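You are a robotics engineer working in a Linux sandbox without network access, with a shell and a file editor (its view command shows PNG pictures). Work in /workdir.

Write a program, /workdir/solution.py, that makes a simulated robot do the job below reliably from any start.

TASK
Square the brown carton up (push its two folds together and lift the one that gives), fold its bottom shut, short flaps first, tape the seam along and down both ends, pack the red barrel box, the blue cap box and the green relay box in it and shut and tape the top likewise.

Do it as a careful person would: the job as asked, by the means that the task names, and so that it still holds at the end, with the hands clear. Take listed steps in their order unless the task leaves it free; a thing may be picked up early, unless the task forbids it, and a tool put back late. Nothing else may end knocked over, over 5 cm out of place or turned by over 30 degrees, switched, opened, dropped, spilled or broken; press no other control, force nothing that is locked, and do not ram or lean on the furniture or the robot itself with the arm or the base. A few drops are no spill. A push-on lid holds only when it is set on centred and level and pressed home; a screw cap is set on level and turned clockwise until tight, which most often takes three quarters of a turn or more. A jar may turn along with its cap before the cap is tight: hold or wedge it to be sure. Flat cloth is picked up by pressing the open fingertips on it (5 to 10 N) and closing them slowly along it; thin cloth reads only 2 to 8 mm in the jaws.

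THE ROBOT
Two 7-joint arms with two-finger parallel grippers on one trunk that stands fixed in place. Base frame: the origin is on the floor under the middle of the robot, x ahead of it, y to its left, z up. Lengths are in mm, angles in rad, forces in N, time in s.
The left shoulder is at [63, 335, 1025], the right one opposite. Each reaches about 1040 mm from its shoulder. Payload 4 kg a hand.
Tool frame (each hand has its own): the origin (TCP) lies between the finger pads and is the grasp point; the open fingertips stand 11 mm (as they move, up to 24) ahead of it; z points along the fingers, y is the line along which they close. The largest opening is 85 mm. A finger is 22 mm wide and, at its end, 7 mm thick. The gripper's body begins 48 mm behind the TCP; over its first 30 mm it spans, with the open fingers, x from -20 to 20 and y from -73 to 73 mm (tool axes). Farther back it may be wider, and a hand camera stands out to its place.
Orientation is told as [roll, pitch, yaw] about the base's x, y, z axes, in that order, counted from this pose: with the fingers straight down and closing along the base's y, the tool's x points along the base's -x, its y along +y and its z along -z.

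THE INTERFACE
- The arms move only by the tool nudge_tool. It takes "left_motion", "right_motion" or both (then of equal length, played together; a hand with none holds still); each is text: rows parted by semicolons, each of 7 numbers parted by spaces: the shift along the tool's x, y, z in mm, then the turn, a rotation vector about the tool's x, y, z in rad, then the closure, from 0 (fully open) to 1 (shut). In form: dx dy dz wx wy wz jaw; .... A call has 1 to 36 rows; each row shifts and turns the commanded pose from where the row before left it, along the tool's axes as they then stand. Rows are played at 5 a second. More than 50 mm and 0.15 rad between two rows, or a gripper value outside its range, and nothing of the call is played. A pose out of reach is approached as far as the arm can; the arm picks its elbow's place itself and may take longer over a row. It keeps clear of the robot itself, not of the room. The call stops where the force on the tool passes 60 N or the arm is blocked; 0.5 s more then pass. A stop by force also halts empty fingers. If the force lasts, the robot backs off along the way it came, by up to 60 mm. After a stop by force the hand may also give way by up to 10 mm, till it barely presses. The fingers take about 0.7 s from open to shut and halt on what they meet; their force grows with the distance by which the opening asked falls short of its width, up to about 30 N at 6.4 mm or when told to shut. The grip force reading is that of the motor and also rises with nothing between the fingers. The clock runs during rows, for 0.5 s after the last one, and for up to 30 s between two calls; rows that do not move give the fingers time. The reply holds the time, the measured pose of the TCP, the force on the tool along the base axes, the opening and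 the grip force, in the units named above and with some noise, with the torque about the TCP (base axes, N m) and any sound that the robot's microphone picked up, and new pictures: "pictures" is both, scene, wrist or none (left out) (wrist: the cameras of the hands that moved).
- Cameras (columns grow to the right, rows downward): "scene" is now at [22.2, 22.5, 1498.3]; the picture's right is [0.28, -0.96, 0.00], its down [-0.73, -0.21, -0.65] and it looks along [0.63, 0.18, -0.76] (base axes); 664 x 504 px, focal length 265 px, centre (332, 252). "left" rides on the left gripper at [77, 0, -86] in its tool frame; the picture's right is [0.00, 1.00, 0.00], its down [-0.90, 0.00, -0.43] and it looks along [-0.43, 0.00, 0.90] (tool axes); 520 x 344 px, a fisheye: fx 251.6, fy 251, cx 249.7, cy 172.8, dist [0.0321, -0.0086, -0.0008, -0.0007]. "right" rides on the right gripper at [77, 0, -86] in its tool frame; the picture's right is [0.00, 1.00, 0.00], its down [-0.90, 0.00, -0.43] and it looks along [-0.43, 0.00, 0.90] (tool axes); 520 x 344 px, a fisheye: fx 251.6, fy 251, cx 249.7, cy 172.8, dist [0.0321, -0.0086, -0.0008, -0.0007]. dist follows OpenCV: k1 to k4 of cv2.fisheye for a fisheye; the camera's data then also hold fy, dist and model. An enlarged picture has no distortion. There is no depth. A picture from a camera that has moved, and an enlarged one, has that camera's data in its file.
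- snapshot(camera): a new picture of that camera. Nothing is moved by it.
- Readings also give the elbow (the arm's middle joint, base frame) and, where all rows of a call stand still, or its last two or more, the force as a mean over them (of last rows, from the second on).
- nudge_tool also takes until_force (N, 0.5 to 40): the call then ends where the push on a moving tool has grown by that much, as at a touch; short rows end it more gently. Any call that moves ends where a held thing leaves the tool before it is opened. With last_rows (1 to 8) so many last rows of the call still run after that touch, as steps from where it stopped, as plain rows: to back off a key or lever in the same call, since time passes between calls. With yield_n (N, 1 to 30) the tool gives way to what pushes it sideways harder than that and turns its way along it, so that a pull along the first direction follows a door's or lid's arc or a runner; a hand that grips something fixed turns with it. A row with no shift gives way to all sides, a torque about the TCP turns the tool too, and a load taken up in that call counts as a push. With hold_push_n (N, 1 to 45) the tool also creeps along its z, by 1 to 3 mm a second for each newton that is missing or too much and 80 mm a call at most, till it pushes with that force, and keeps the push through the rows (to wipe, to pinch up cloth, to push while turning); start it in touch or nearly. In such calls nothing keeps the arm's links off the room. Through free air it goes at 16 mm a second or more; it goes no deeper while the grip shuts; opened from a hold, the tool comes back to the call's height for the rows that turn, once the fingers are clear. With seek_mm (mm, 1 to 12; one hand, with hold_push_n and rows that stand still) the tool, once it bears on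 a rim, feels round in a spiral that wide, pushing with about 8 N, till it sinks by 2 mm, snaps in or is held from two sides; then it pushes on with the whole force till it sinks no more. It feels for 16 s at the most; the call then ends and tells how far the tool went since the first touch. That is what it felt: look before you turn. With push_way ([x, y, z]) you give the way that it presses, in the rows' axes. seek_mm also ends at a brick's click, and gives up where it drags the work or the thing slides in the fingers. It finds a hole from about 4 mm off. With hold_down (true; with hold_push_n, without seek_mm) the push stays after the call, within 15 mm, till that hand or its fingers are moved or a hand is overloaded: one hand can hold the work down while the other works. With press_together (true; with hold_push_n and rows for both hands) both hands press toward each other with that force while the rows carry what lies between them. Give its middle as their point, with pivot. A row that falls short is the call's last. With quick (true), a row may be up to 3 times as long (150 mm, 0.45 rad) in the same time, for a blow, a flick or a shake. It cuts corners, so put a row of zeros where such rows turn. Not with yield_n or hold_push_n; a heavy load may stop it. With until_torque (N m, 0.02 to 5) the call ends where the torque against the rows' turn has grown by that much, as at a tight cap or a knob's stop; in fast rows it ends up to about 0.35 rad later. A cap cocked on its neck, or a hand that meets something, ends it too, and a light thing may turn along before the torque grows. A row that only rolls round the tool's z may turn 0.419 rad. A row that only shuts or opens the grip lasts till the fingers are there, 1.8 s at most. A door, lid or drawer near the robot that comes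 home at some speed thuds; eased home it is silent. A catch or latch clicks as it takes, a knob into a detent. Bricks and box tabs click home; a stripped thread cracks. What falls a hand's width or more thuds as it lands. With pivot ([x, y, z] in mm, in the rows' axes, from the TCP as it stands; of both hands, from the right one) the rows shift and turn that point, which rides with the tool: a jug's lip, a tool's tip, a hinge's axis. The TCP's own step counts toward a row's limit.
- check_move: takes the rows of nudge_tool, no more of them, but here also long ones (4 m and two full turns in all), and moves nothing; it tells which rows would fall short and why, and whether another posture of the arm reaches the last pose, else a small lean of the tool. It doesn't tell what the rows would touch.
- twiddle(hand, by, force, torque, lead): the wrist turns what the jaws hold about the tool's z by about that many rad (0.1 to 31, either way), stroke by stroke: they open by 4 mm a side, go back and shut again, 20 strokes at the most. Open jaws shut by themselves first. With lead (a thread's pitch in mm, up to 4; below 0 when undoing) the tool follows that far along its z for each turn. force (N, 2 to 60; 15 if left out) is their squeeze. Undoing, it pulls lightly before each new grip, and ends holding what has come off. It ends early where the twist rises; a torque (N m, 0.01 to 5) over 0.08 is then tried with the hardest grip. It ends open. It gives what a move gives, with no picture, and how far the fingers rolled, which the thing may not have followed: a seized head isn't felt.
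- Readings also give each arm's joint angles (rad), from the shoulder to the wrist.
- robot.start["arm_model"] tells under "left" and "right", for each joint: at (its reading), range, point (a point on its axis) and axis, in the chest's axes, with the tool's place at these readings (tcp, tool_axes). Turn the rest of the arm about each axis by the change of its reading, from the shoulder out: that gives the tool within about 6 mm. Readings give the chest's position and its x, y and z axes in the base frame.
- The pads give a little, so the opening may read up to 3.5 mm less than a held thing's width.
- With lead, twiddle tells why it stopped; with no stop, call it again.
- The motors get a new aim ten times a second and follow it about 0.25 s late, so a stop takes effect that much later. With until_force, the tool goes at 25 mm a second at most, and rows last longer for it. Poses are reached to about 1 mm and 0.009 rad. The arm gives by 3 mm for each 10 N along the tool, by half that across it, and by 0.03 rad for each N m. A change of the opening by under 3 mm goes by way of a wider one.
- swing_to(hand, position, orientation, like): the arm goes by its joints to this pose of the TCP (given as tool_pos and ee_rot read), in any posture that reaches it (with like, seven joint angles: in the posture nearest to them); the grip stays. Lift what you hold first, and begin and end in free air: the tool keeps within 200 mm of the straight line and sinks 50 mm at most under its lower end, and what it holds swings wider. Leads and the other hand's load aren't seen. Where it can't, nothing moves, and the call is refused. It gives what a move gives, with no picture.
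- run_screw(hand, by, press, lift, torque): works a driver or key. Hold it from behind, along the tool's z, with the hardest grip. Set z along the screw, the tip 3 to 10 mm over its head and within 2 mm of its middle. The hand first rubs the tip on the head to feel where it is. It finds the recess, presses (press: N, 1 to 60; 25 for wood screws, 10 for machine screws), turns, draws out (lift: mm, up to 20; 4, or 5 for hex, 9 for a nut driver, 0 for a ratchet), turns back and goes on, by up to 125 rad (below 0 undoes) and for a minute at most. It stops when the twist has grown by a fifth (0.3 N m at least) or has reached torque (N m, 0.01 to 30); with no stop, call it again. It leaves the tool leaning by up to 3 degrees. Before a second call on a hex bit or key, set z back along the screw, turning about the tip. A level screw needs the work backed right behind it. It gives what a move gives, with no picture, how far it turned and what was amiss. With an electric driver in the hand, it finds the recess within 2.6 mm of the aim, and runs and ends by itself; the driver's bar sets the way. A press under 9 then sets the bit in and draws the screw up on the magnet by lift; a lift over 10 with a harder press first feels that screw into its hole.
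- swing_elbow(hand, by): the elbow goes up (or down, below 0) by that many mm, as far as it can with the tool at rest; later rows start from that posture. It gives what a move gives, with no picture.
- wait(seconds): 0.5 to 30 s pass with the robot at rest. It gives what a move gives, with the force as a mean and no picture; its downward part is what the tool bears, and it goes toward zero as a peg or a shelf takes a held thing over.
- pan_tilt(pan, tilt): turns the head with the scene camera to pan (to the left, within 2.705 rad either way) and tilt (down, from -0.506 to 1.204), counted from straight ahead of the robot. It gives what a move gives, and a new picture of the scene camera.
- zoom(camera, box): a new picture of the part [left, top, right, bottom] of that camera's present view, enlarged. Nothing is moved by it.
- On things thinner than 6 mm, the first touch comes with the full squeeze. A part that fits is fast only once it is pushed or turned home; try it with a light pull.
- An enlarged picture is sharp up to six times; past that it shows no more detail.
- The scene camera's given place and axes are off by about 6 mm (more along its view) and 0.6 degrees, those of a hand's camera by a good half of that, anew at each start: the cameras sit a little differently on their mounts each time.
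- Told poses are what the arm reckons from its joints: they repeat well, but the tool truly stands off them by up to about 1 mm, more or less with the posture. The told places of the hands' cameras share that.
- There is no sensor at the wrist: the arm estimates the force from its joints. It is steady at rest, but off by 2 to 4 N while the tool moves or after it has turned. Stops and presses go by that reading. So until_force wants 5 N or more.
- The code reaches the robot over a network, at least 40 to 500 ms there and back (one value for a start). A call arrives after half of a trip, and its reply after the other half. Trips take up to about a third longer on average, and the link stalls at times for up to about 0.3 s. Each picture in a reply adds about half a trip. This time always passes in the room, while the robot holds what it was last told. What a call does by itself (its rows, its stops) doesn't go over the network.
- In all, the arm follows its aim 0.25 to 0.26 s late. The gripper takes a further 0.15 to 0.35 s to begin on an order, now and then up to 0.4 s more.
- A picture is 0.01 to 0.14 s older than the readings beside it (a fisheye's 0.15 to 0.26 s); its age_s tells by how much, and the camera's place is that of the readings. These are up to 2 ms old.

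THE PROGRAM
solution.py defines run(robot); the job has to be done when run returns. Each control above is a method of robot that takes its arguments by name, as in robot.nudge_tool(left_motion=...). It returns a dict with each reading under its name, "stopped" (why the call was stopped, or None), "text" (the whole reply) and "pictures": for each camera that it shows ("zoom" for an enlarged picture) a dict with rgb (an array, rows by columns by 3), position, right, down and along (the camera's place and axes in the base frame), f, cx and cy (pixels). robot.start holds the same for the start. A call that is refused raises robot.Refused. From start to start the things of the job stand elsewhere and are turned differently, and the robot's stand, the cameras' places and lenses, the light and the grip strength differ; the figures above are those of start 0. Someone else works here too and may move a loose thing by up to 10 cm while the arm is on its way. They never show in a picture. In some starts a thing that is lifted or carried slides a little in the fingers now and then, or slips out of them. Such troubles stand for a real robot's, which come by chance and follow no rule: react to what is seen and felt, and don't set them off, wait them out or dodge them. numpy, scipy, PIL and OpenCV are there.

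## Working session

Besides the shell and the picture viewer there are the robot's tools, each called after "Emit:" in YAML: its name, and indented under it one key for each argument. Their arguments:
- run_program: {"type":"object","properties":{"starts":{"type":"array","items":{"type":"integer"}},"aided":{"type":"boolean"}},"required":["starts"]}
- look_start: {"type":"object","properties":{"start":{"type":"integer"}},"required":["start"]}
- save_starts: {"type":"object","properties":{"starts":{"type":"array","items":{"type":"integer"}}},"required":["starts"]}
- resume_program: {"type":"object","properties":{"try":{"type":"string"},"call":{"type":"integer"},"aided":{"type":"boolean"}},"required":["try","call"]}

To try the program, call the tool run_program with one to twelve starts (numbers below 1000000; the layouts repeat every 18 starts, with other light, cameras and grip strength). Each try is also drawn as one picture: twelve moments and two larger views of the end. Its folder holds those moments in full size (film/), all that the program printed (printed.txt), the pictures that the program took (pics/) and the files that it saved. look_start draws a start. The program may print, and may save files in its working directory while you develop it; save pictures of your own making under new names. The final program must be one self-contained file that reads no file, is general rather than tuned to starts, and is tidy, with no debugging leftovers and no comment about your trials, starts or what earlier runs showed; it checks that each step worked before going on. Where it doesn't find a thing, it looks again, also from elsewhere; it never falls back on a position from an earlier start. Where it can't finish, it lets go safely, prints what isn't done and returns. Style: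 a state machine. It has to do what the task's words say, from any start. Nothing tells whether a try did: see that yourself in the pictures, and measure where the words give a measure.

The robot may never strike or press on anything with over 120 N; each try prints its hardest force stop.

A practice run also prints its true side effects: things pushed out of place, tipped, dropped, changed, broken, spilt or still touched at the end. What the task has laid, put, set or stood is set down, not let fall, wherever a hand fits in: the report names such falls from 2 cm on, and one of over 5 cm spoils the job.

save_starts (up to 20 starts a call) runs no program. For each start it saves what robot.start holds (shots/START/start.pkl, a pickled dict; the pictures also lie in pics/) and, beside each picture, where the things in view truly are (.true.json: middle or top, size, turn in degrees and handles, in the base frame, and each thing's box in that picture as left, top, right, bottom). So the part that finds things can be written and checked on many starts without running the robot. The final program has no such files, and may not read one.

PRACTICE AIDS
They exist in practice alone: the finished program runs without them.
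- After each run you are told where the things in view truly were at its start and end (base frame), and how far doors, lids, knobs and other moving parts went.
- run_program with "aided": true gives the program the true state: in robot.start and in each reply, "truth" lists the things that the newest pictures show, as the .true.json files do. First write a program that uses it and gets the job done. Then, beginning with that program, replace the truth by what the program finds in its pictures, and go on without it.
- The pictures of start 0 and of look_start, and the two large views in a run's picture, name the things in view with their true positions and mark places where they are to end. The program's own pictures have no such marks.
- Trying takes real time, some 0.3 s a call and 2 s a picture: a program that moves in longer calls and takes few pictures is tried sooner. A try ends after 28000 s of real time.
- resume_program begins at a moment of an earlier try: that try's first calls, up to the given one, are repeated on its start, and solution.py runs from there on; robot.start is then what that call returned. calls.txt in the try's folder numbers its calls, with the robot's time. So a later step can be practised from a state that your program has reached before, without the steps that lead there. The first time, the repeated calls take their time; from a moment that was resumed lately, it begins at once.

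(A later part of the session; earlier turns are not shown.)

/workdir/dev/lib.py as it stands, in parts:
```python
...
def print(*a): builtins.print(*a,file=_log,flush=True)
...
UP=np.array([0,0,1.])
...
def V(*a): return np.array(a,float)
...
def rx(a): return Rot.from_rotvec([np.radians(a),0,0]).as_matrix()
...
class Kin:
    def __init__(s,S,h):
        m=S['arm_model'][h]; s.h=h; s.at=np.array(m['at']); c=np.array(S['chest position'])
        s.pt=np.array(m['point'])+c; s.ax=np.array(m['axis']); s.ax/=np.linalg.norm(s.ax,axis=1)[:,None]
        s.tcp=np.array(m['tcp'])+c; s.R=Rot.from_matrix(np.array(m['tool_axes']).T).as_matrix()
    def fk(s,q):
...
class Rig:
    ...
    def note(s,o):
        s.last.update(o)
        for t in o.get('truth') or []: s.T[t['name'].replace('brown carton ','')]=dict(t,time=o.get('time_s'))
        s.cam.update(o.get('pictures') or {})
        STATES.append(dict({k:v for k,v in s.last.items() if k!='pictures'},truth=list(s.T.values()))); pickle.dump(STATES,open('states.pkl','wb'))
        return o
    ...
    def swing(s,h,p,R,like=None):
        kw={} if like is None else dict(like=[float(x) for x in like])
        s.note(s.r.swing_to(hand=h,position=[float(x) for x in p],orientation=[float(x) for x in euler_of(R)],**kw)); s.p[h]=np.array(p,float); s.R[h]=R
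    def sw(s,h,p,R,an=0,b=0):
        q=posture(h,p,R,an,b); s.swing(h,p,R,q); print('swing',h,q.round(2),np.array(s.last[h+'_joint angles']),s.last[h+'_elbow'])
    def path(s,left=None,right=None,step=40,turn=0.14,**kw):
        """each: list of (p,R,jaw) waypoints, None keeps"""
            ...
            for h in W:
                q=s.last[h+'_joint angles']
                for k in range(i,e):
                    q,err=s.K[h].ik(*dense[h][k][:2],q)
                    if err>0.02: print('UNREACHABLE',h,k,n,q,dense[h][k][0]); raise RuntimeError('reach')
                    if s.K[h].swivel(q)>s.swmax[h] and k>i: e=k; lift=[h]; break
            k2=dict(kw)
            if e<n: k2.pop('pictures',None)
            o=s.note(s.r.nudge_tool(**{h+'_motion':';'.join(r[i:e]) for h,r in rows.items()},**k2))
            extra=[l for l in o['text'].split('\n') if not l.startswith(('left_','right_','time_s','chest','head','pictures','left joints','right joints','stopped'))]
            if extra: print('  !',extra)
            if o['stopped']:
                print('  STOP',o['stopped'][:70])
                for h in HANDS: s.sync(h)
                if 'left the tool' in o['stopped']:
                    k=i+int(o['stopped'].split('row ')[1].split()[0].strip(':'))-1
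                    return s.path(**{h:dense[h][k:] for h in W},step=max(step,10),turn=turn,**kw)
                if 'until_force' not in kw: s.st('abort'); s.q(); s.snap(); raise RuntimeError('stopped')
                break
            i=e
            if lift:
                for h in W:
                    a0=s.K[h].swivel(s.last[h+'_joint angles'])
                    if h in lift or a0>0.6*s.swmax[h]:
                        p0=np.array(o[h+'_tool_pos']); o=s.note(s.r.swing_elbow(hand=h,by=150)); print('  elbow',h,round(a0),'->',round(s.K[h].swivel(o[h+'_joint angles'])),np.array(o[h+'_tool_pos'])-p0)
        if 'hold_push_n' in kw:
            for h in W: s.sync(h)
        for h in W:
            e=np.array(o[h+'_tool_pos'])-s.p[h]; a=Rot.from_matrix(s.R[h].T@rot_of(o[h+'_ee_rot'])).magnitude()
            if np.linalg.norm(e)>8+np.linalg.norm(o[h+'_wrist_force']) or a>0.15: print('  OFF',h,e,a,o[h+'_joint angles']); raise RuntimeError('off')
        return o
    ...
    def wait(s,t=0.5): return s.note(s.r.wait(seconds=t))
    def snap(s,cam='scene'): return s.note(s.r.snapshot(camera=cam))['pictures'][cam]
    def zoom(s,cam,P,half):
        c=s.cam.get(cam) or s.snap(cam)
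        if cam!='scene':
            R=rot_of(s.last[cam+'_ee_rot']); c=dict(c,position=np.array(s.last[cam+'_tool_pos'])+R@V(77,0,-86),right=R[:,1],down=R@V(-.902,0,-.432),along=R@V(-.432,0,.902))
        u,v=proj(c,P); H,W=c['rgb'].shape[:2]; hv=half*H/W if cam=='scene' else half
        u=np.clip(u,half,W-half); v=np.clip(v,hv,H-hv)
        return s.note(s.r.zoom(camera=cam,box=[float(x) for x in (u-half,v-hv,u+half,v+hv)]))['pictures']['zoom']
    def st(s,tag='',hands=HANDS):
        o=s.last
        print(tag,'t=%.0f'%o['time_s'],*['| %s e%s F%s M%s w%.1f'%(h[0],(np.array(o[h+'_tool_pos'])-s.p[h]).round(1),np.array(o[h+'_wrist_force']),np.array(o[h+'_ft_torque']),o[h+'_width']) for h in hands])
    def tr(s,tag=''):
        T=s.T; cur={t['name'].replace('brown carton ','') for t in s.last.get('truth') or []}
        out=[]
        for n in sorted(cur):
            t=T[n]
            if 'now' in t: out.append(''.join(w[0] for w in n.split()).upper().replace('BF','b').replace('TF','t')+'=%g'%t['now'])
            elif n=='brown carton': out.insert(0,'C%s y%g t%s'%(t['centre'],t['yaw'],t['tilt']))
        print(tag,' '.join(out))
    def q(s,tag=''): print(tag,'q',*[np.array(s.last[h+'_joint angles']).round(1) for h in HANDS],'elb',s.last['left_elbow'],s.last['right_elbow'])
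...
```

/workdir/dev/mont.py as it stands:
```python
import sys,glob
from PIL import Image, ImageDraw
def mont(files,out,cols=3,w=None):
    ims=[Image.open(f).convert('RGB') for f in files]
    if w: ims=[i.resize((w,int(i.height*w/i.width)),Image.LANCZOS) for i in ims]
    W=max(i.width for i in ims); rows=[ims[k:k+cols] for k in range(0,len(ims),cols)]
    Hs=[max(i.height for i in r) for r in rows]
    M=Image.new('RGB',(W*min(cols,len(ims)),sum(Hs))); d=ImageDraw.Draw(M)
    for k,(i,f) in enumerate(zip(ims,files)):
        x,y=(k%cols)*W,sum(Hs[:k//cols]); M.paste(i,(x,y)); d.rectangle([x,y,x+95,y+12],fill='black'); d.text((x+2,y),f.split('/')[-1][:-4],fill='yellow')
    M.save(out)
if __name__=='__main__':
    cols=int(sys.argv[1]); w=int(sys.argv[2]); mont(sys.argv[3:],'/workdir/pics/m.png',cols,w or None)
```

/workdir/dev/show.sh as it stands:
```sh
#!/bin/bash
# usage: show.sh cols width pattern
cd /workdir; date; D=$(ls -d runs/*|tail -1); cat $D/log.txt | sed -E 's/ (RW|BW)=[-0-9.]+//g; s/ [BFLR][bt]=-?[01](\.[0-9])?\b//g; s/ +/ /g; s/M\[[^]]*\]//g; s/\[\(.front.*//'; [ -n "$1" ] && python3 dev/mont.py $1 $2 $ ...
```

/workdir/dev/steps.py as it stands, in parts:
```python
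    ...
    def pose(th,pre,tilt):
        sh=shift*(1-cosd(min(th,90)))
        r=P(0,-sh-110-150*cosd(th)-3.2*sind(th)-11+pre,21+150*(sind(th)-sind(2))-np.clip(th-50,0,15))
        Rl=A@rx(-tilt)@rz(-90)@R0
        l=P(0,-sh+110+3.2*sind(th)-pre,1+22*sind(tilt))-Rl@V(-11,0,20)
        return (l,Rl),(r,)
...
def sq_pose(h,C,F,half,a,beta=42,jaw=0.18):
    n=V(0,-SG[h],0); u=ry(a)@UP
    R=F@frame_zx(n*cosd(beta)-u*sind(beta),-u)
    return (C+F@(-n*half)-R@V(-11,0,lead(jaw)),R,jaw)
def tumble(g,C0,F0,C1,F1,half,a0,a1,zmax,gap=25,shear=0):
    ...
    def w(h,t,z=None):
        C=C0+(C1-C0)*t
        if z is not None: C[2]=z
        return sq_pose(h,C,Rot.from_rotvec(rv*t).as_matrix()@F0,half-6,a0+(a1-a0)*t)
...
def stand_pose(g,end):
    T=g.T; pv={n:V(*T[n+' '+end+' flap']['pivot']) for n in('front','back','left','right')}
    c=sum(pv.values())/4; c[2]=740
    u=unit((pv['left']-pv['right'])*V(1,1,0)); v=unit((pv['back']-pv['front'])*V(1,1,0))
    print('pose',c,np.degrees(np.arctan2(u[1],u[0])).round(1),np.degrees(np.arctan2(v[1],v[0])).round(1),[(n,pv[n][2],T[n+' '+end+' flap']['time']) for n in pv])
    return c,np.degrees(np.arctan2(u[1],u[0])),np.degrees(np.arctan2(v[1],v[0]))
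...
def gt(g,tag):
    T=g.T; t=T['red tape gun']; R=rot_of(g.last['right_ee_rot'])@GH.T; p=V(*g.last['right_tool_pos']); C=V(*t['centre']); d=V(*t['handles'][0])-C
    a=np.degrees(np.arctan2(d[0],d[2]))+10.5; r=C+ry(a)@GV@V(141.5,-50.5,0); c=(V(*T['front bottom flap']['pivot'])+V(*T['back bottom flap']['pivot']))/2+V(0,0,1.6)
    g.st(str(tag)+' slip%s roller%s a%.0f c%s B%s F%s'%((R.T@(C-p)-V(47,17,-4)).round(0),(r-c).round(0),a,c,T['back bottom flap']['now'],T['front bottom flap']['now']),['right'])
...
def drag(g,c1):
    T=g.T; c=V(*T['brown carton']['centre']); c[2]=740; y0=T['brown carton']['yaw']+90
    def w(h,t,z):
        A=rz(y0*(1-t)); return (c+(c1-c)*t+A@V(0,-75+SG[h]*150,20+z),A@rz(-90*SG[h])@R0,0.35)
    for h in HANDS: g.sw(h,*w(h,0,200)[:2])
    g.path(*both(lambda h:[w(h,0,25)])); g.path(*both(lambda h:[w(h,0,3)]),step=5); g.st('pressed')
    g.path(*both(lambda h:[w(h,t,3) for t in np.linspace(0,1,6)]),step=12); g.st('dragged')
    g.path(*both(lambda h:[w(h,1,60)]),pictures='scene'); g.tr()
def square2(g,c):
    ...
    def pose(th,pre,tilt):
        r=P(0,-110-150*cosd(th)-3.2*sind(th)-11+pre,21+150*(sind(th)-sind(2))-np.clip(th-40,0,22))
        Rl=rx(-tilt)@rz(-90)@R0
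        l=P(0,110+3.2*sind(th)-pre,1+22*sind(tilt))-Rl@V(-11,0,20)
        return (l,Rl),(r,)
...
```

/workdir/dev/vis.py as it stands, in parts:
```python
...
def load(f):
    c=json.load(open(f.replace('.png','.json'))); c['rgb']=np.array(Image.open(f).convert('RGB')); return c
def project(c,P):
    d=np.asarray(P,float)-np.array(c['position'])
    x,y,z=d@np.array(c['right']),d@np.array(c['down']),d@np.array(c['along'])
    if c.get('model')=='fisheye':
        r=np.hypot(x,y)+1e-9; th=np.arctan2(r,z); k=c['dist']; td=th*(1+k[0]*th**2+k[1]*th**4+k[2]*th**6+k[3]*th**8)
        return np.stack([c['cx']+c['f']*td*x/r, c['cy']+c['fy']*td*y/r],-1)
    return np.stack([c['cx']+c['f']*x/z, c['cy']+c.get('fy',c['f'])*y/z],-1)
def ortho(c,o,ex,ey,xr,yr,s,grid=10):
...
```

Emit:
run_program:
  starts: [3]
  aided: true

```text
start 3: the program ran to its end; ended at 116 s after 36 calls; force stops 0; side effects: none; picture: runs/034_start3/film.png
truly, at the start (base frame, mm): brown carton middle [538.0, 5.0, 742.0], turned -93.0 degrees; red barrel box middle [413.0, 304.0, 755.0], turned -98.0 degrees; brown carton inside top [496.0, 7.0, 818.0], turned -93.0 degrees; blue cap box middle [616.0, 315.0, 758.0], turned 71.0 degrees; green relay box middle [580.0, 183.0, 756.0], turned -177.0 degrees; brown carton back wall middle [530.0, -145.0, 751.0], turned to 178.0 degrees (shut 90.0, open 0.0); brown carton back top flap middle [617.0, -149.0, 751.0], turned to 0.0 degrees (shut 90.0, open 0.0); brown carton back bottom flap middle [444.0, -141.0, 751.0], turned to 0.0 degrees (shut 90.0, open 0.0); brown carton left wall middle [540.0, 40.0, 748.0], turned to 2.0 degrees (shut 90.0, open 0.0); brown carton front top flap middle [624.0, 1.0, 742.0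], turned to 0.0 degrees (shut 90.0, open 0.0); brown carton front bottom flap middle [452.0, 9.0, 742.0], turned to 0.0 degrees (shut 90.0, open 0.0); brown carton left top flap middle [622.0, 36.0, 748.0], turned to 0.0 degrees (shut 90.0, open 0.0); brown carton left bottom flap middle [457.0, 44.0, 748.0], turned to 0.0 degrees (shut 90.0, open 0.0); leaflet middle [857.0, -103.0, 873.0], turned -84.0 degrees; red tape gun middle [559.0, -431.0, 769.0], turned 10.0 degrees
truly, at the end (base frame, mm): brown carton middle [502.0, 5.0, 742.0], turned -90.0 degrees; red barrel box middle [413.0, 304.0, 755.0], turned -98.0 degrees; brown carton inside top [460.0, 5.0, 818.0], turned -90.0 degrees; blue cap box middle [616.0, 315.0, 758.0], turned 71.0 degrees; green relay box middle [580.0, 183.0, 756.0], turned -177.0 degrees; brown carton back bottom flap middle [416.0, -123.0, 824.0], turned to 0.0 degrees (shut 90.0, open 0.0); brown carton back wall middle [502.0, -123.0, 824.0], turned to 148.5 degrees (shut 90.0, open 0.0); brown carton right bottom flap middle [420.0, -170.0, 781.0], turned to 0.1 degrees (shut 90.0, open 0.0); brown carton right wall middle [502.0, -170.0, 781.0], turned to 31.5 degrees (shut 90.0, open 0.0); brown carton back top flap middle [589.0, -123.0, 824.0], turned to 0.0 degrees (shut 90.0, open 0.0); brown carton right top flap middle [585.0, -170.0, 781.0], turned to 0.0 degrees (shut 90.0, open 0.0); brown carton left bottom flap middle [419.0, 52.0, 785.0], turned to 0.0 degrees (shut 90.0, open 0.0); red tape gun middle [558.0, -436.0, 769.0], turned 7.0 degrees; brown carton left wall middle [502.0, 52.0, 785.0], turned to 31.5 degrees (shut 90.0, open 0.0); brown carton left top flap middle [584.0, 52.0, 785.0], turned to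 0.0 degrees (shut 90.0, open 0.0); brown carton front bottom flap middle [416.0, 5.0, 742.0], turned to 0.1 degrees (shut 90.0, open 0.0)
truly, parts that move: brown carton back wall turns from 90 (shut) to 0 (open) degrees: 178 at the start, 91.5 to 178 on the way, 148.5 at the end; brown carton back top flap turns from 90 (shut) to 0 (open) degrees: 0 at the start, 0 to 0 on the way, 0 at the end; brown carton back bottom flap turns from 90 (shut) to 0 (open) degrees: 0 at the start, 0 to 0 on the way, 0 at the end; brown carton left wall turns from 90 (shut) to 0 (open) degrees: 2 at the start, 2 to 88.6 on the way, 31.5 at the end; brown carton front top flap turns from 90 (shut) to 0 (open) degrees: 0 at the start, 0 to 0.3 on the way, 0.3 at the end; brown carton front bottom flap turns from 90 (shut) to 0 (open) degrees: 0 at the start, 0 to 0.1 on the way, 0.1 at the end; brown carton left top flap turns from 90 (shut) to 0 (open) degrees: 0 at the start, 0 to 0 on the way, 0 at the end; brown carton left bottom flap turns from 90 (shut) to 0 (open) degrees: 0 at the start, 0 to 0 on the way, 0 at the end
```

```bash
cd /workdir && dev/show.sh 2 520 zoom 2
```

```text
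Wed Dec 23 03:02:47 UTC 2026
swing left [ 0.49 0.62 -0. 1.26 0. 1.26 -2.01] [ 0.49 0.62 0.04 1.27 -0.03 1.25 -1.97] [278.0, 219.0, 1367.0]
swing right [ 0.24 0.48 -0. 1.52 -0. 1.15 -1.87] [ 0.25 0.48 0.04 1.52 -0.02 1.15 -1.83] [247.9, -287.1, 1398.9]
pressed t=33 | l e[ 0.8 -0.1 5.7] F[ 2.8 -0.8 9.5]  w56.1 | r e[1.1 0.4 8.6] F[-2.2 -0.4 17.4]  w56.5
dragged t=36 | l e[3.2 2.1 5.9] F[6. 1.5 6.8]  w56.5 | r e[4.7 3.9 8.3] F[ 4.7 5.3 15. ]  w56.5
 STOP stopped in row 2 (right hand): the held thing left the tool; the comma
 C[502.0, -84.0, 742.0] y-90 t0 LW=2
 elbow left 13 -> 7 [-0.1 -0.2 0. ]
 elbow left 13 -> 6 [ 0. -0.2 0. ]
arc C[502.0, -80.0, 747.0] y-90 t3 LW=88.6
 t=52 | l e[ 0.2 2.6 -1. ] F[4.8 0.5 3.3]  w55.6 | r e[-1.8 -0.2 -3.3] F[ 1.1 -1.4 3. ]  w55.2
 STOP stopped in row 3 (left hand): the held thing left the tool; the comman
left off C[502.0, 5.0, 742.0] y-90 t0 LW=48.7
100 C[502.0, 5.0, 742.0] y-90 t0 LW=34.7
 t=57 | r e[-0.3 -0.5 -0.1] F[1.4 0.2 2.4]  w55.2
110 C[502.0, 5.0, 742.0] y-90 t0 LW=34.7
 t=59 | r e[ 0.5 -0.6 -0.2] F[ 3.6 -1. 2.5]  w55.2
120 C[502.0, 5.0, 742.0] y-90 t0 LW=34.7
 t=61 | r e[-0.4 -0.7 -0.6] F[ 1.5 -0.2 2.2]  w55.2
130 C[502.0, 5.0, 742.0] y-90 t0 LW=34.7
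 t=63 | r e[-0.1 -0.5 0. ] F[3. 0.1 2.6]  w55.2
138 C[502.0, 5.0, 742.0] y-90 t0 LW=31.6
 t=64 | r e[ 0.8 -0.2 -0.3] F[1.5 0.6 2.6]  w55.2
120 C[502.0, 5.0, 742.0] y-90 t0 LW=31.5
105 C[502.0, 5.0, 742.0] y-90 t0 LW=31.5
90 C[502.0, 5.0, 742.0] y-90 t0 LW=31.5
80 C[502.0, 5.0, 742.0] y-90 t0 LW=31.5
free C[502.0, 5.0, 742.0] y-90 t0 LW=31.5
swing right [ 0.14 0.25 0. 1.72 -0. 1.17 -0.14] [ 0.11 0.25 -0.02 1.72 0.01 1.17 -0.13] [164.0, -324.1, 1433.2]
swing left [ 0.15 0.45 -0. 1.96 -1.48 1.26 2.38] [ 0.11 0.45 -0.04 1.96 -1.46 1.25 2.37] [244.1, 316.0, 1403.0]
```

View /workdir/pics/m.png

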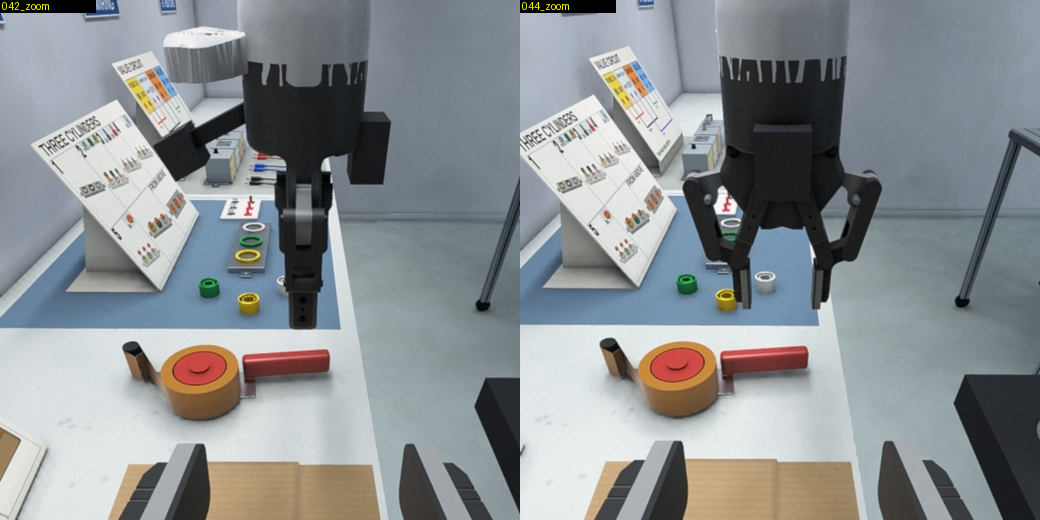

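```bash
cd /workdir && python3 - <<'EOF'
import sys,glob,pickle; sys.path.insert(0,'dev')
from vis import *
from scipy.spatial.transform import Rotation as Rot
f=sorted(glob.glob('runs/034*/pics/*zoom.png'))
c=load(f[0]); a=ortho(c,(450,-280,1000),(1,0,0),(0,0,1),(-70,140),(-30,220),2.2,20)
c=load(f[1]); b=ortho(c,(450,-280,1000),(1,0,0),(0,0,1),(-100,100),(-30,220),2.2,20)
Image.fromarray(np.hstack([a,b])).save('pics/o.png')
EOF
```

```text
(no output)
```

View /workdir/pics/o.png

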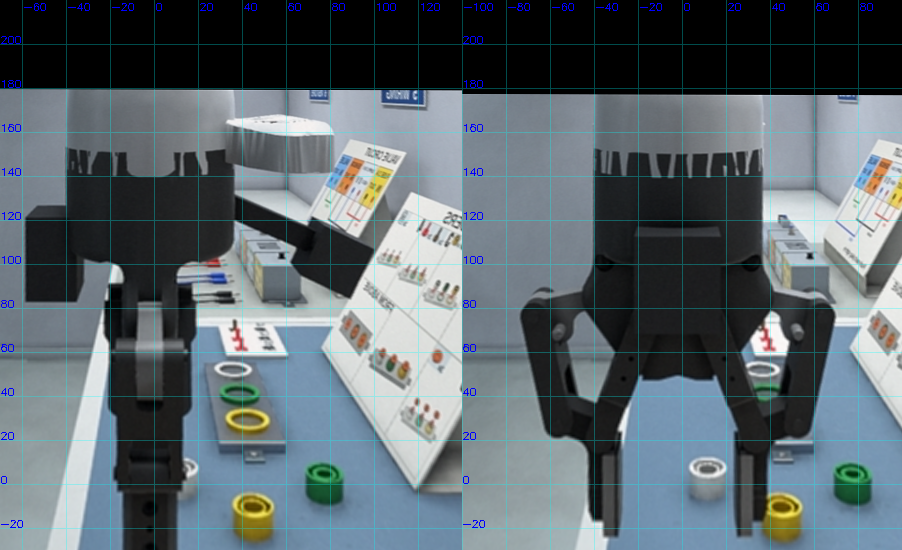

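```bash
cd /workdir
python3 - <<'EOF'
s=open('/workdir/dev/steps.py').read()
s+='''    g.wait(10)
    W=[pose(*a) for a in ((75,0,15),(60,0,5),(46,0,0))]
    g.path([w[0] for w in W],[w[1] for w in W],step=8,pictures='scene'); g.tr('back')
    def lp(th,gap):
        F=rx(90-th); return sq_pose('left',P(0,111.6,1.6)+F@V(0,-111.6,75),F,113.2+gap,-45)
    g.path(left=[(g.p['left']+V(0,8,15),),(g.p['left']+V(0,8,70),)],pictures='scene'); g.tr('left off')
    g.path(left=[lp(46,25),lp(46,1)],step=10,pictures='scene'); g.tr('left on')
    ths=(53,60,68,75,82,88)
    g.path([lp(t,1) for t in ths],[pose(t,0,0)[1] for t in ths],step=8,pictures='scene'); g.tr('again'); g.st()
    C=P(0,0,76.6)
    g.path(right=[sq_pose('right',C+35*UP,np.eye(3),114,0,70),sq_pose('right',C,np.eye(3),113.2,-45)],step=10,pictures='scene'); g.tr('r'); g.st(); g.q()
    return C
'''
open('/workdir/dev/steps.py','w').write(s)
EOF
cat > dev/e1.py <<'EOF'
def run(robot):
    g=Rig(robot); T=g.T
    g.note(robot.pan_tilt(pan=0,tilt=0.9))
    c=V(500,-50,740); drag(g,c); C=square2(g,c); I=np.eye(3)
    tumble(g,C,I,V(500,-50,864),I,113.2,-45,45,155)
    g.wait(5); g.snap(); g.tr(); stand_pose(g,'bottom')
EOF
cat dev/lib.py dev/steps.py dev/e1.py > solution.py
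```

```text
(no output)
```

Emit:
run_program:
  starts: [3]
  aided: true

```text
start 3: the program crashed; ended at 95 s after 35 calls; force stops 0; side effects: w carton right is still touched; w carton left is still touched; picture: runs/035_start3/film.png
truly, at the start (base frame, mm): brown carton middle [538.0, 5.0, 742.0], turned -93.0 degrees; red barrel box middle [413.0, 304.0, 755.0], turned -98.0 degrees; brown carton inside top [496.0, 7.0, 818.0], turned -93.0 degrees; blue cap box middle [616.0, 315.0, 758.0], turned 71.0 degrees; green relay box middle [580.0, 183.0, 756.0], turned -177.0 degrees; brown carton back wall middle [530.0, -145.0, 751.0], turned to 178.0 degrees (shut 90.0, open 0.0); brown carton back top flap middle [617.0, -149.0, 751.0], turned to 0.0 degrees (shut 90.0, open 0.0); brown carton back bottom flap middle [444.0, -141.0, 751.0], turned to 0.0 degrees (shut 90.0, open 0.0); brown carton left wall middle [540.0, 40.0, 748.0], turned to 2.0 degrees (shut 90.0, open 0.0); brown carton front top flap middle [624.0, 1.0, 742.0], turned to 0.0 degrees (shut 90.0, open 0.0); brown carton front bottom flap middle [452.0, 9.0, 742.0], turned to 0.0 degrees (shut 90.0, open 0.0); brown carton left top flap middle [622.0, 36.0, 748.0], turned to 0.0 degrees (shut 90.0, open 0.0); brown carton left bottom flap middle [457.0, 44.0, 748.0], turned to 0.0 degrees (shut 90.0, open 0.0); leaflet middle [857.0, -103.0, 873.0], turned -84.0 degrees; red tape gun middle [559.0, -431.0, 769.0], turned 10.0 degrees
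truly, at the end (base frame, mm): brown carton middle [485.0, -51.0, 821.0], turned -91.0 degrees; red barrel box middle [413.0, 304.0, 755.0], turned -98.0 degrees; brown carton inside top [460.0, -50.0, 905.0], turned -91.0 degrees; blue cap box middle [616.0, 315.0, 758.0], turned 71.0 degrees; green relay box middle [580.0, 183.0, 756.0], turned -177.0 degrees; brown carton right wall middle [500.0, -163.0, 897.0], turned to 89.6 degrees (shut 90.0, open 0.0); brown carton left wall middle [502.0, 61.0, 895.0], turned to 89.6 degrees (shut 90.0, open 0.0); brown carton left bottom flap middle [422.0, 62.0, 912.0], turned to 0.0 degrees (shut 90.0, open 0.0); brown carton right top flap middle [580.0, -164.0, 880.0], turned to 0.0 degrees (shut 90.0, open 0.0); brown carton right bottom flap middle [419.0, -162.0, 914.0], turned to 0.0 degrees (shut 90.0, open 0.0); brown carton left top flap middle [583.0, 60.0, 877.0], turned to 0.0 degrees (shut 90.0, open 0.0); brown carton back wall middle [517.0, -50.0, 971.0], turned to 90.4 degrees (shut 90.0, open 0.0); brown carton front bottom flap middle [401.0, -50.0, 839.0], turned to 0.1 degrees (shut 90.0, open 0.0); brown carton back bottom flap middle [433.0, -49.0, 989.0], turned to 0.0 degrees (shut 90.0, open 0.0); brown carton front top flap middle [569.0, -52.0, 803.0], turned to 0.1 degrees (shut 90.0, open 0.0); brown carton back top flap middle [601.0, -51.0, 953.0], turned to 0.0 degrees (shut 90.0, open 0.0)
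truly, parts that move: brown carton back wall turns from 90 (shut) to 0 (open) degrees: 178 at the start, 89.2 to 178 on the way, 90.4 at the end; brown carton back top flap turns from 90 (shut) to 0 (open) degrees: 0 at the start, 0 to 0 on the way, 0 at the end; brown carton back bottom flap turns from 90 (shut) to 0 (open) degrees: 0 at the start, 0 to 0 on the way, 0 at the end; brown carton left wall turns from 90 (shut) to 0 (open) degrees: 2 at the start, 2 to 90.8 on the way, 89.6 at the end; brown carton front top flap turns from 90 (shut) to 0 (open) degrees: 0 at the start, 0 to 0.1 on the way, 0.1 at the end; brown carton front bottom flap turns from 90 (shut) to 0 (open) degrees: 0 at the start, 0 to 0.1 on the way, 0.1 at the end; brown carton left top flap turns from 90 (shut) to 0 (open) degrees: 0 at the start, 0 to 0 on the way, 0 at the end; brown carton left bottom flap turns from 90 (shut) to 0 (open) degrees: 0 at the start, 0 to 0 on the way, 0 at the end
Traceback (most recent call last):
  File "solution.py", line 277, in run
    tumble(g,C,I,V(500,-50,864),I,113.2,-45,45,155)
    ~~~~~~^^^^^^^^^^^^^^^^^^^^^^^^^^^^^^^^^^^^^^^^^
  File "solution.py", line 193, in tumble
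    g.path(*both(lambda h:[w(h,t,740+zmax) for t in np.linspace(0,1,16)]+[w(h,1,C1[2]+8)]),step=15,pictures='scene'); g.st('turned'); g.tr(); g.q()
    ~~~~~~^^^^^^^^^^^^^^^^^^^^^^^^^^^^^^^^^^^^^^^^^^^^^^^^^^^^^^^^^^^^^^^^^^^^^^^^^^^^^^^^^^^^^^^^^^^^^^^^^^^^^^^^^^
  File "solution.py", line 108, in path
    if err>0.02: print('UNREACHABLE',h,k,n,q,dense[h][k][0]); raise RuntimeError('reach')
                                                              ^^^^^^^^^^^^^^^^^^^^^^^^^^^
RuntimeError: reach
```

```bash
cd /workdir && dev/show.sh 3 440 scene 6 | grep -v -e elbow -e ^swing
```

```text
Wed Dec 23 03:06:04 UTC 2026
pressed t=33 | l e[0.7 0. 5.8] F[ 1.3 -0.7 9.6]  w56.1 | r e[0.8 0.3 8.4] F[-2.4 -0.5 17.9]  w56.5
dragged t=36 | l e[3.7 2.5 5.6] F[5.6 2.5 7. ]  w56.1 | r e[5.1 4.1 8.6] F[ 5. 4.2 15.2]  w56.5
 STOP stopped in row 2 (right hand): the held thing left the tool; the comma
 C[502.0, -48.0, 742.0] y-90 t0 LW=2
arc C[502.0, -44.0, 747.0] y-90 t3 LW=88
 t=52 | l e[-0.5 3.1 -1.2] F[3.4 0.7 4.4]  w56.1 | r e[-0.3 -0.8 -2.6] F[ 1.2 -1.2 3. ]  w55.2
 STOP stopped in row 4 (left hand): the held thing left the tool; the comman
back C[503.0, -50.0, 742.0] y-90 t0 LW=46.3
left off C[503.0, -50.0, 742.0] y-90 t0 LW=46.1
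left on C[503.0, -49.0, 742.0] y-90 t0 LW=45.5
again C[503.0, -47.0, 742.0] y-90 t0 LW=87.1
 t=79 | l e[-0.3 1. 1.2] F[ 4.2 1.9 -3. ]  w70.3 | r e[-0.5 0.1 0.1] F[ 0.4 -2.5 3.1]  w55.2
r C[499.0, -48.0, 742.0] y-91 t0 LW=87.8
 t=88 | l e[-1. 0.9 0.3] F[ 4.6 2.9 -3.8]  w70.8 | r e[ 0.4 -2.5 0.2] F[ 3.3 -2. 2. ]  w70.3
 q [-0.1 0.9 -0.2 2.3 0.8 -1. -1.9] [-0.5 0.9 -0.2 2.3 -1.9 0.9 1.1] elb [391.0, 373.0, 1281.0] [363.0, -486.0, 1271.0]
squeezed t=90 | l e[ 0. 5. -0.3] F[ 4.8 8.9 -3.9]  w70.3 | r e[ 1.4 -6.6 -0.7] F[ 3. -6.6 4.3]  w70.8
 C[501.0, -52.0, 742.0] y-91 t0 LW=90.8
UNREACHABLE left 9 23 [-0.12 0.61 -0.25 2.11 1.62 -0.67 -3.05] [499.02 76.67 897.55]
```

View /workdir/pics/m.png

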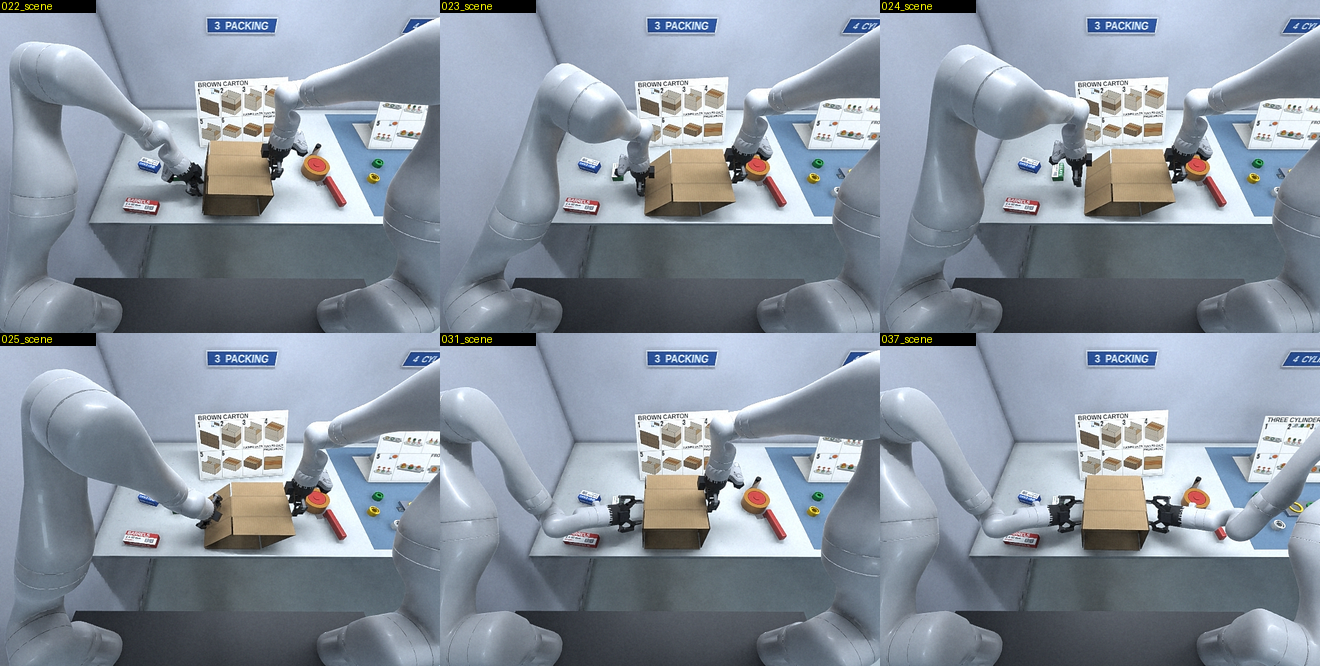

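```bash
cd /workdir
mkdir -p src && cat > src/a_base.py <<'EOF'
"""Square a flat carton, tape its bottom, pack three boxes and tape its top.

The job is a state machine (class Job). Rig moves the arms, and Eyes finds
things by fitting their outlines to the pictures. Lengths are in mm and, but
for joint readings, angles are in degrees.
"""
from typing import NamedTuple

import cv2
import numpy as np
from scipy.spatial.transform import Rotation

HANDS = ('left', 'right')
SIDE = {'left': 1, 'right': -1}
TABLE = 740.0
SHUT = 1.0

# The carton, from the middle of its tube to the mid-planes of its panels.
HALF_LENGTH, HALF_WIDTH = 111.6, 76.6
SHORT_HINGE, LONG_HINGE = 44.0, 48.0
FLAP = 76.0
SKIN = 1.6
CREASE_TIME = 12  # seconds for which a fold is held so that it takes a set

BOXES = {'red': (128, 45, 30), 'green': (76, 46, 33), 'blue': (86, 45, 36)}


def vec(*values):
    return np.array(values, float)


def sind(angle):
    return np.sin(np.radians(angle))


def cosd(angle):
    return np.cos(np.radians(angle))


def unit(v):
    return np.asarray(v, float) / np.linalg.norm(v)


def wrap(angle, period=360):
    return (angle + period / 2) % period - period / 2


def turn(axis, angle):
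    return Rotation.from_rotvec(np.radians(angle) * axis).as_matrix()


def blend(first, last, t):
    """The orientation that lies the fraction t of the way between two."""
    between = Rotation.from_matrix(last @ first.T).as_rotvec()
    return Rotation.from_rotvec(between * t).as_matrix() @ first


def axes(z, x):
    """The orientation with this z axis and its x axis nearest to x."""
    z = unit(z)
    x = unit(x - z * (x @ z))
    return np.column_stack([x, np.cross(z, x), z])


AHEAD, LEFT, UP = np.eye(3)
NEUTRAL = axes(-UP, -AHEAD)

# The tape gun, in axes that have x toward its roller and z up as it lies.
GUN_ROLLER = vec(141.5, -50.5, 0)
GUN_ROLL = vec(37, 7.5, 0)
GUN_GRIP = vec(-47, -17, 4)
GUN_HALF_WIDTH = 29.0
ROLLER_RADIUS, ROLL_RADIUS = 12.0, 55.0
GUN_HAND = turn(LEFT, 18) @ axes(-UP, AHEAD)
GUN_UPRIGHT = np.column_stack([-UP, AHEAD, -LEFT])


class Trouble(Exception):
    """A step did not work."""


class Pose(NamedTuple):
    """A hand's grasp point, orientation and closure."""
    p: np.ndarray
    R: np.ndarray
    jaw: float

    def moved(self, shift):
        return self._replace(p=self.p + shift)

    def gripping(self, jaw):
        return self._replace(jaw=jaw)


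def reach_of_tips(jaw):
    """How far the fingertips stand ahead of the grasp point."""
    return np.interp(jaw, (0, .18, .35, .6, 1), (11, 16.3, 20, 23, 24))


def tips_at(point, R, jaw, edge=0):
    """The pose with the fingertips, or their edge toward tool x, at a point."""
    return Pose(point - R @ vec(11 * edge, 0, reach_of_tips(jaw)), R, jaw)
EOF
cat > src/b_rig.py <<'EOF'


class Arm:
    """The kinematics of one arm, to foresee the postures of a move."""

    UPPER, FORE, HAND = 421.0, 314.3, 309.5

    def __init__(self, hand, start):
        model, chest = start['arm_model'][hand], vec(*start['chest position'])
        self.side = SIDE[hand]
        self.at = np.array(model['at'])
        self.limits = np.array(model['range']).T
        self.points = np.array(model['point']) + chest
        self.axes = np.array([unit(a) for a in model['axis']])
        self.tcp = np.array(model['tcp']) + chest
        self.R = Rotation.from_matrix(np.array(model['tool_axes']).T).as_matrix()
        self.shoulder = chest + vec(60, 335 * self.side, 0)

    def forward(self, q):
        """The tool's place and orientation, and the joints' points and axes."""
        steps = Rotation.from_rotvec(self.axes * (q - self.at)[:, None]).as_matrix()
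        R, shift, points, directions = np.eye(3), np.zeros(3), [], []
        for point, axis, step in zip(self.points, self.axes, steps):
            points.append(R @ point + shift)
            directions.append(R @ axis)
            shift = shift + R @ (point - step @ point)
            R = R @ step
        return R @ self.tcp + shift, R @ self.R, np.array(points), np.array(directions)

    def follow(self, q, pose):
        """The joints after the least move to a pose; None if it is out of reach."""
        for _ in range(30):
            p, R, points, directions = self.forward(q)
            error = np.r_[(pose.p - p) / 300, Rotation.from_matrix(pose.R @ R.T).as_rotvec()]
            size = np.linalg.norm(error)
            if size < 1e-3:
                break
            J = np.vstack([np.cross(directions, p - points).T / 300, directions.T])
            step = np.linalg.solve(J @ J.T + 1e-3 * np.eye(6), error * min(1, .3 / size))
            q = np.clip(q + J.T @ step, *self.limits)
        return q if size < .02 else None

    def swivel(self, q):
        """How far the elbow leans outward from its highest place."""
        points = self.forward(q)[2]
        along = unit(points[5] - points[1])
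        up, elbow = unit(UP - along * along[2]), points[3] - points[1]
        return np.degrees(np.arctan2(self.side * np.cross(up, along) @ elbow, up @ elbow))

    def stretch(self, pose):
        """The distance from the shoulder to the wrist."""
        return np.linalg.norm(pose.p - self.HAND * pose.R[:, 2] - self.shoulder)

    def posture(self, pose):
        """The joints for a pose with the elbow at its highest."""
        wrist = pose.p - self.HAND * pose.R[:, 2] - self.shoulder
        along, span = unit(wrist), np.clip(np.linalg.norm(wrist), 244, 733)
        foot = (self.UPPER ** 2 - self.FORE ** 2 + span ** 2) / (2 * span)
        elbow = foot * along + np.sqrt(self.UPPER ** 2 - foot ** 2) * unit(UP - along * along[2])
        R, q = np.eye(3), []
        for link in (elbow, wrist - elbow):
            x, y, z = R.T @ unit(link)
            q += [np.arctan2(y, x), np.arccos(z)]
            R = R @ Rotation.from_euler('ZY', q[-2:]).as_matrix()
        q += list(Rotation.from_matrix(R.T @ pose.R @ turn(UP, 180)).as_euler('ZYZ'))
        return np.array(q) * (-self.side, 1, self.side, 1, self.side, 1, self.side)


class Rig:
    """Moves the hands along paths given in the base frame."""

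    ELBOW_OUT = {'left': 15, 'right': 25}
    ROWS = 36

    def __init__(self, robot):
        self.robot = robot
        self.reply = dict(robot.start)
        self.arms = {h: Arm(h, robot.start) for h in HANDS}
        self.aim = {h: self.measured(h, np.clip(1 - self.width(h) / 85, 0, 1)) for h in HANDS}
        self.held = {h: None for h in HANDS}  # the width of what a hand carries
        self.heard = []

    def call(self, control, **arguments):
        reply = getattr(self.robot, control)(**arguments)
        self.reply.update(reply)
        for line in reply['text'].splitlines():
            if line.startswith('heard:'):
                self.heard += line[6:].replace(',', ' ').split()
        return reply

    def measured(self, hand, jaw=None):
        R = Rotation.from_euler('xyz', self.reply[hand + '_ee_rot']).as_matrix() @ NEUTRAL
        return Pose(vec(*self.reply[hand + '_tool_pos']), R, self.aim[hand].jaw if jaw is None else jaw)

    def joints(self, hand):
        return vec(*self.reply[hand + '_joint angles'])

    def width(self, hand):
        return self.reply[hand + '_width']

    def force(self, hand):
        return vec(*self.reply[hand + '_wrist_force'])

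    def lag(self, hand):
        """How far the hand stands from where it was sent."""
        return self.measured(hand).p - self.aim[hand].p

    def wait(self, seconds):
        self.call('wait', seconds=seconds)

    def swing(self, hand, pose):
        """Go by the joints through free air, and end with the elbow high."""
        orientation = Rotation.from_matrix(pose.R @ NEUTRAL).as_euler('xyz')
        reply = self.call('swing_to', hand=hand, position=pose.p.tolist(),
                          orientation=orientation.tolist(),
                          like=self.arms[hand].posture(pose).tolist())
        if reply['stopped']:
            self.aim = {h: self.measured(h) for h in HANDS}
            raise Trouble(reply['stopped'])
        self.aim[hand] = pose.gripping(self.aim[hand].jaw)
        if pose.jaw != self.aim[hand].jaw:
            self.go(hand, pose)

    def go(self, hand, *poses, **options):
        return self.move({hand: poses}, **options)

    def both(self, path_of, **options):
        """Move the hands together, each along path_of(hand)."""
        return self.move({h: path_of(h) for h in HANDS}, **options)

    def move(self, paths, step=30, touch=None):
        """Pass through the poses at step mm a row; True if a touch ended the move."""
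        rows = self.subdivide(paths, step)
        options = {} if touch is None else {'until_force': touch}
        while any(rows.values()):
            count, lift = self.foresee(rows)
            motions = {h + '_motion': self.text(self.aim[h], r[:count]) for h, r in rows.items()}
            stopped = self.call('nudge_tool', **motions, **options)['stopped']
            if stopped:
                count = self.row_of(stopped)
                self.aim = {h: self.measured(h, rows[h][count - 1].jaw if h in rows else None)
                            for h in HANDS}
                self.check_loads()
                if 'left the tool' not in stopped:
                    if touch is None:
                        raise Trouble(stopped)
                    return True
                # Fingertips that only pressed on something have come off it.
                rows = self.subdivide({h: r[count - 1:] for h, r in rows.items()}, step + 1)
                continue
            self.aim.update({h: r[count - 1] for h, r in rows.items()})
            self.check_loads()
            rows = {h: r[count:] for h, r in rows.items()}
            for hand in lift:
                self.call('swing_elbow', hand=hand, by=150)
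        for hand in paths:
            if np.linalg.norm(self.lag(hand)) > 12 + np.linalg.norm(self.force(hand)):
                raise Trouble(f'the {hand} hand fell short of its pose')
        return False

    def check_loads(self):
        for hand, width in self.held.items():
            if width is not None and self.width(hand) < width / 2:
                self.held[hand] = None
                raise Trouble(f'the load slipped out of the {hand} hand')

    def subdivide(self, paths, step):
        """Cut paths of equal length into rows short enough to be played."""
        rows, last = {h: [] for h in paths}, dict(self.aim)
        for poses in zip(*paths.values()):
            goal = dict(zip(paths, poses))
            count = 1 + int(max(
                max(np.linalg.norm(b.p - last[h].p) / step,
                    Rotation.from_matrix(last[h].R.T @ b.R).magnitude() / .14)
                for h, b in goal.items()))
            for h, b in goal.items():
                a = last[h]
                rows[h] += [Pose(a.p + (b.p - a.p) * t, blend(a.R, b.R, t), b.jaw)
                            for t in np.arange(1, count + 1) / count]
            last = goal
        return rows

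    def foresee(self, rows):
        """How many rows to play now, and which elbows to raise after them."""
        count, lift = self.ROWS, []
        for hand, poses in rows.items():
            arm, q = self.arms[hand], self.joints(hand)
            count = min(count, len(poses))
            for k, pose in enumerate(poses[:count]):
                q = arm.follow(q, pose)
                if q is None and k == 0:
                    raise Trouble(f'a pose is out of reach of the {hand} arm')
                if k > 0 and (q is None or arm.swivel(q) > self.ELBOW_OUT[hand]):
                    count, lift = k, [hand]
                    break
        return count, lift

    @staticmethod
    def text(last, poses):
        rows = []
        for pose in poses:
            shift = last.R.T @ (pose.p - last.p)
            twist = Rotation.from_matrix(last.R.T @ pose.R).as_rotvec()
            rows.append(' '.join(f'{v:.5f}' for v in (*shift, *twist, pose.jaw)))
            last = pose
        return ';'.join(rows)

    @staticmethod
    def row_of(stopped):
        found = re.search(r'row (\d+)', stopped)
        return int(found.group(1)) if found else 1
EOF
sed -i 's/^from typing import NamedTuple/import re\nfrom typing import NamedTuple/' src/a_base.py
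python3 - <<'EOF'
import sys,json,glob; sys.path.insert(0,'/workdir/dev')
from vis import *
rows=[]
for n in ('red barrel box','blue cap box','green relay box'):
    ims=[]
    for s in range(18):
        f=glob.glob(f'/workdir/shots/{s}/pics/*left.png')[0]
        d=json.load(open(f.replace('.png','.true.json'))); d=d if isinstance(d,list) else d.get('things',d)
        for t in d:
            if t['name']==n and len(ims)<6:
                c=load(f); a=np.radians(t['yaw']); o=np.array(t['centre']); o[2]=740+t['size'][2]
                uv=project(c,o)
                if not(40<uv[0]<480 and 30<uv[1]<230): continue
                ims.append(ortho(c,o,(np.cos(a),np.sin(a),0),(-np.sin(a),np.cos(a),0),(-85,85),(-50,50),1.5,0)); print(s,n,t['size'],end='; ')
    while len(ims)<6: ims.append(ims[0]*0)
    rows.append(np.hstack(ims))
Image.fromarray(np.vstack(rows)).save('/workdir/pics/o.png')
EOF
```

```text
0 red barrel box [128.0, 45.0, 30.0]; 1 red barrel box [128.0, 45.0, 30.0]; 2 red barrel box [128.0, 45.0, 30.0]; 3 red barrel box [128.0, 45.0, 30.0]; 4 red barrel box [128.0, 45.0, 30.0]; 5 red barrel box [128.0, 45.0, 30.0]; 0 blue cap box [86.0, 45.0, 36.0]; 1 blue cap box [86.0, 45.0, 36.0]; 3 blue cap box [86.0, 45.0, 36.0]; 4 blue cap box [86.0, 45.0, 36.0]; 5 blue cap box [86.0, 45.0, 36.0]; 6 blue cap box [86.0, 45.0, 36.0]; 2 green relay box [76.0, 46.0, 33.0]; 3 green relay box [76.0, 46.0, 33.0]; 5 green relay box [76.0, 46.0, 33.0]; 7 green relay box [76.0, 46.0, 33.0]; 8 green relay box [76.0, 46.0, 33.0]; 9 green relay box [76.0, 46.0, 33.0]; 
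```

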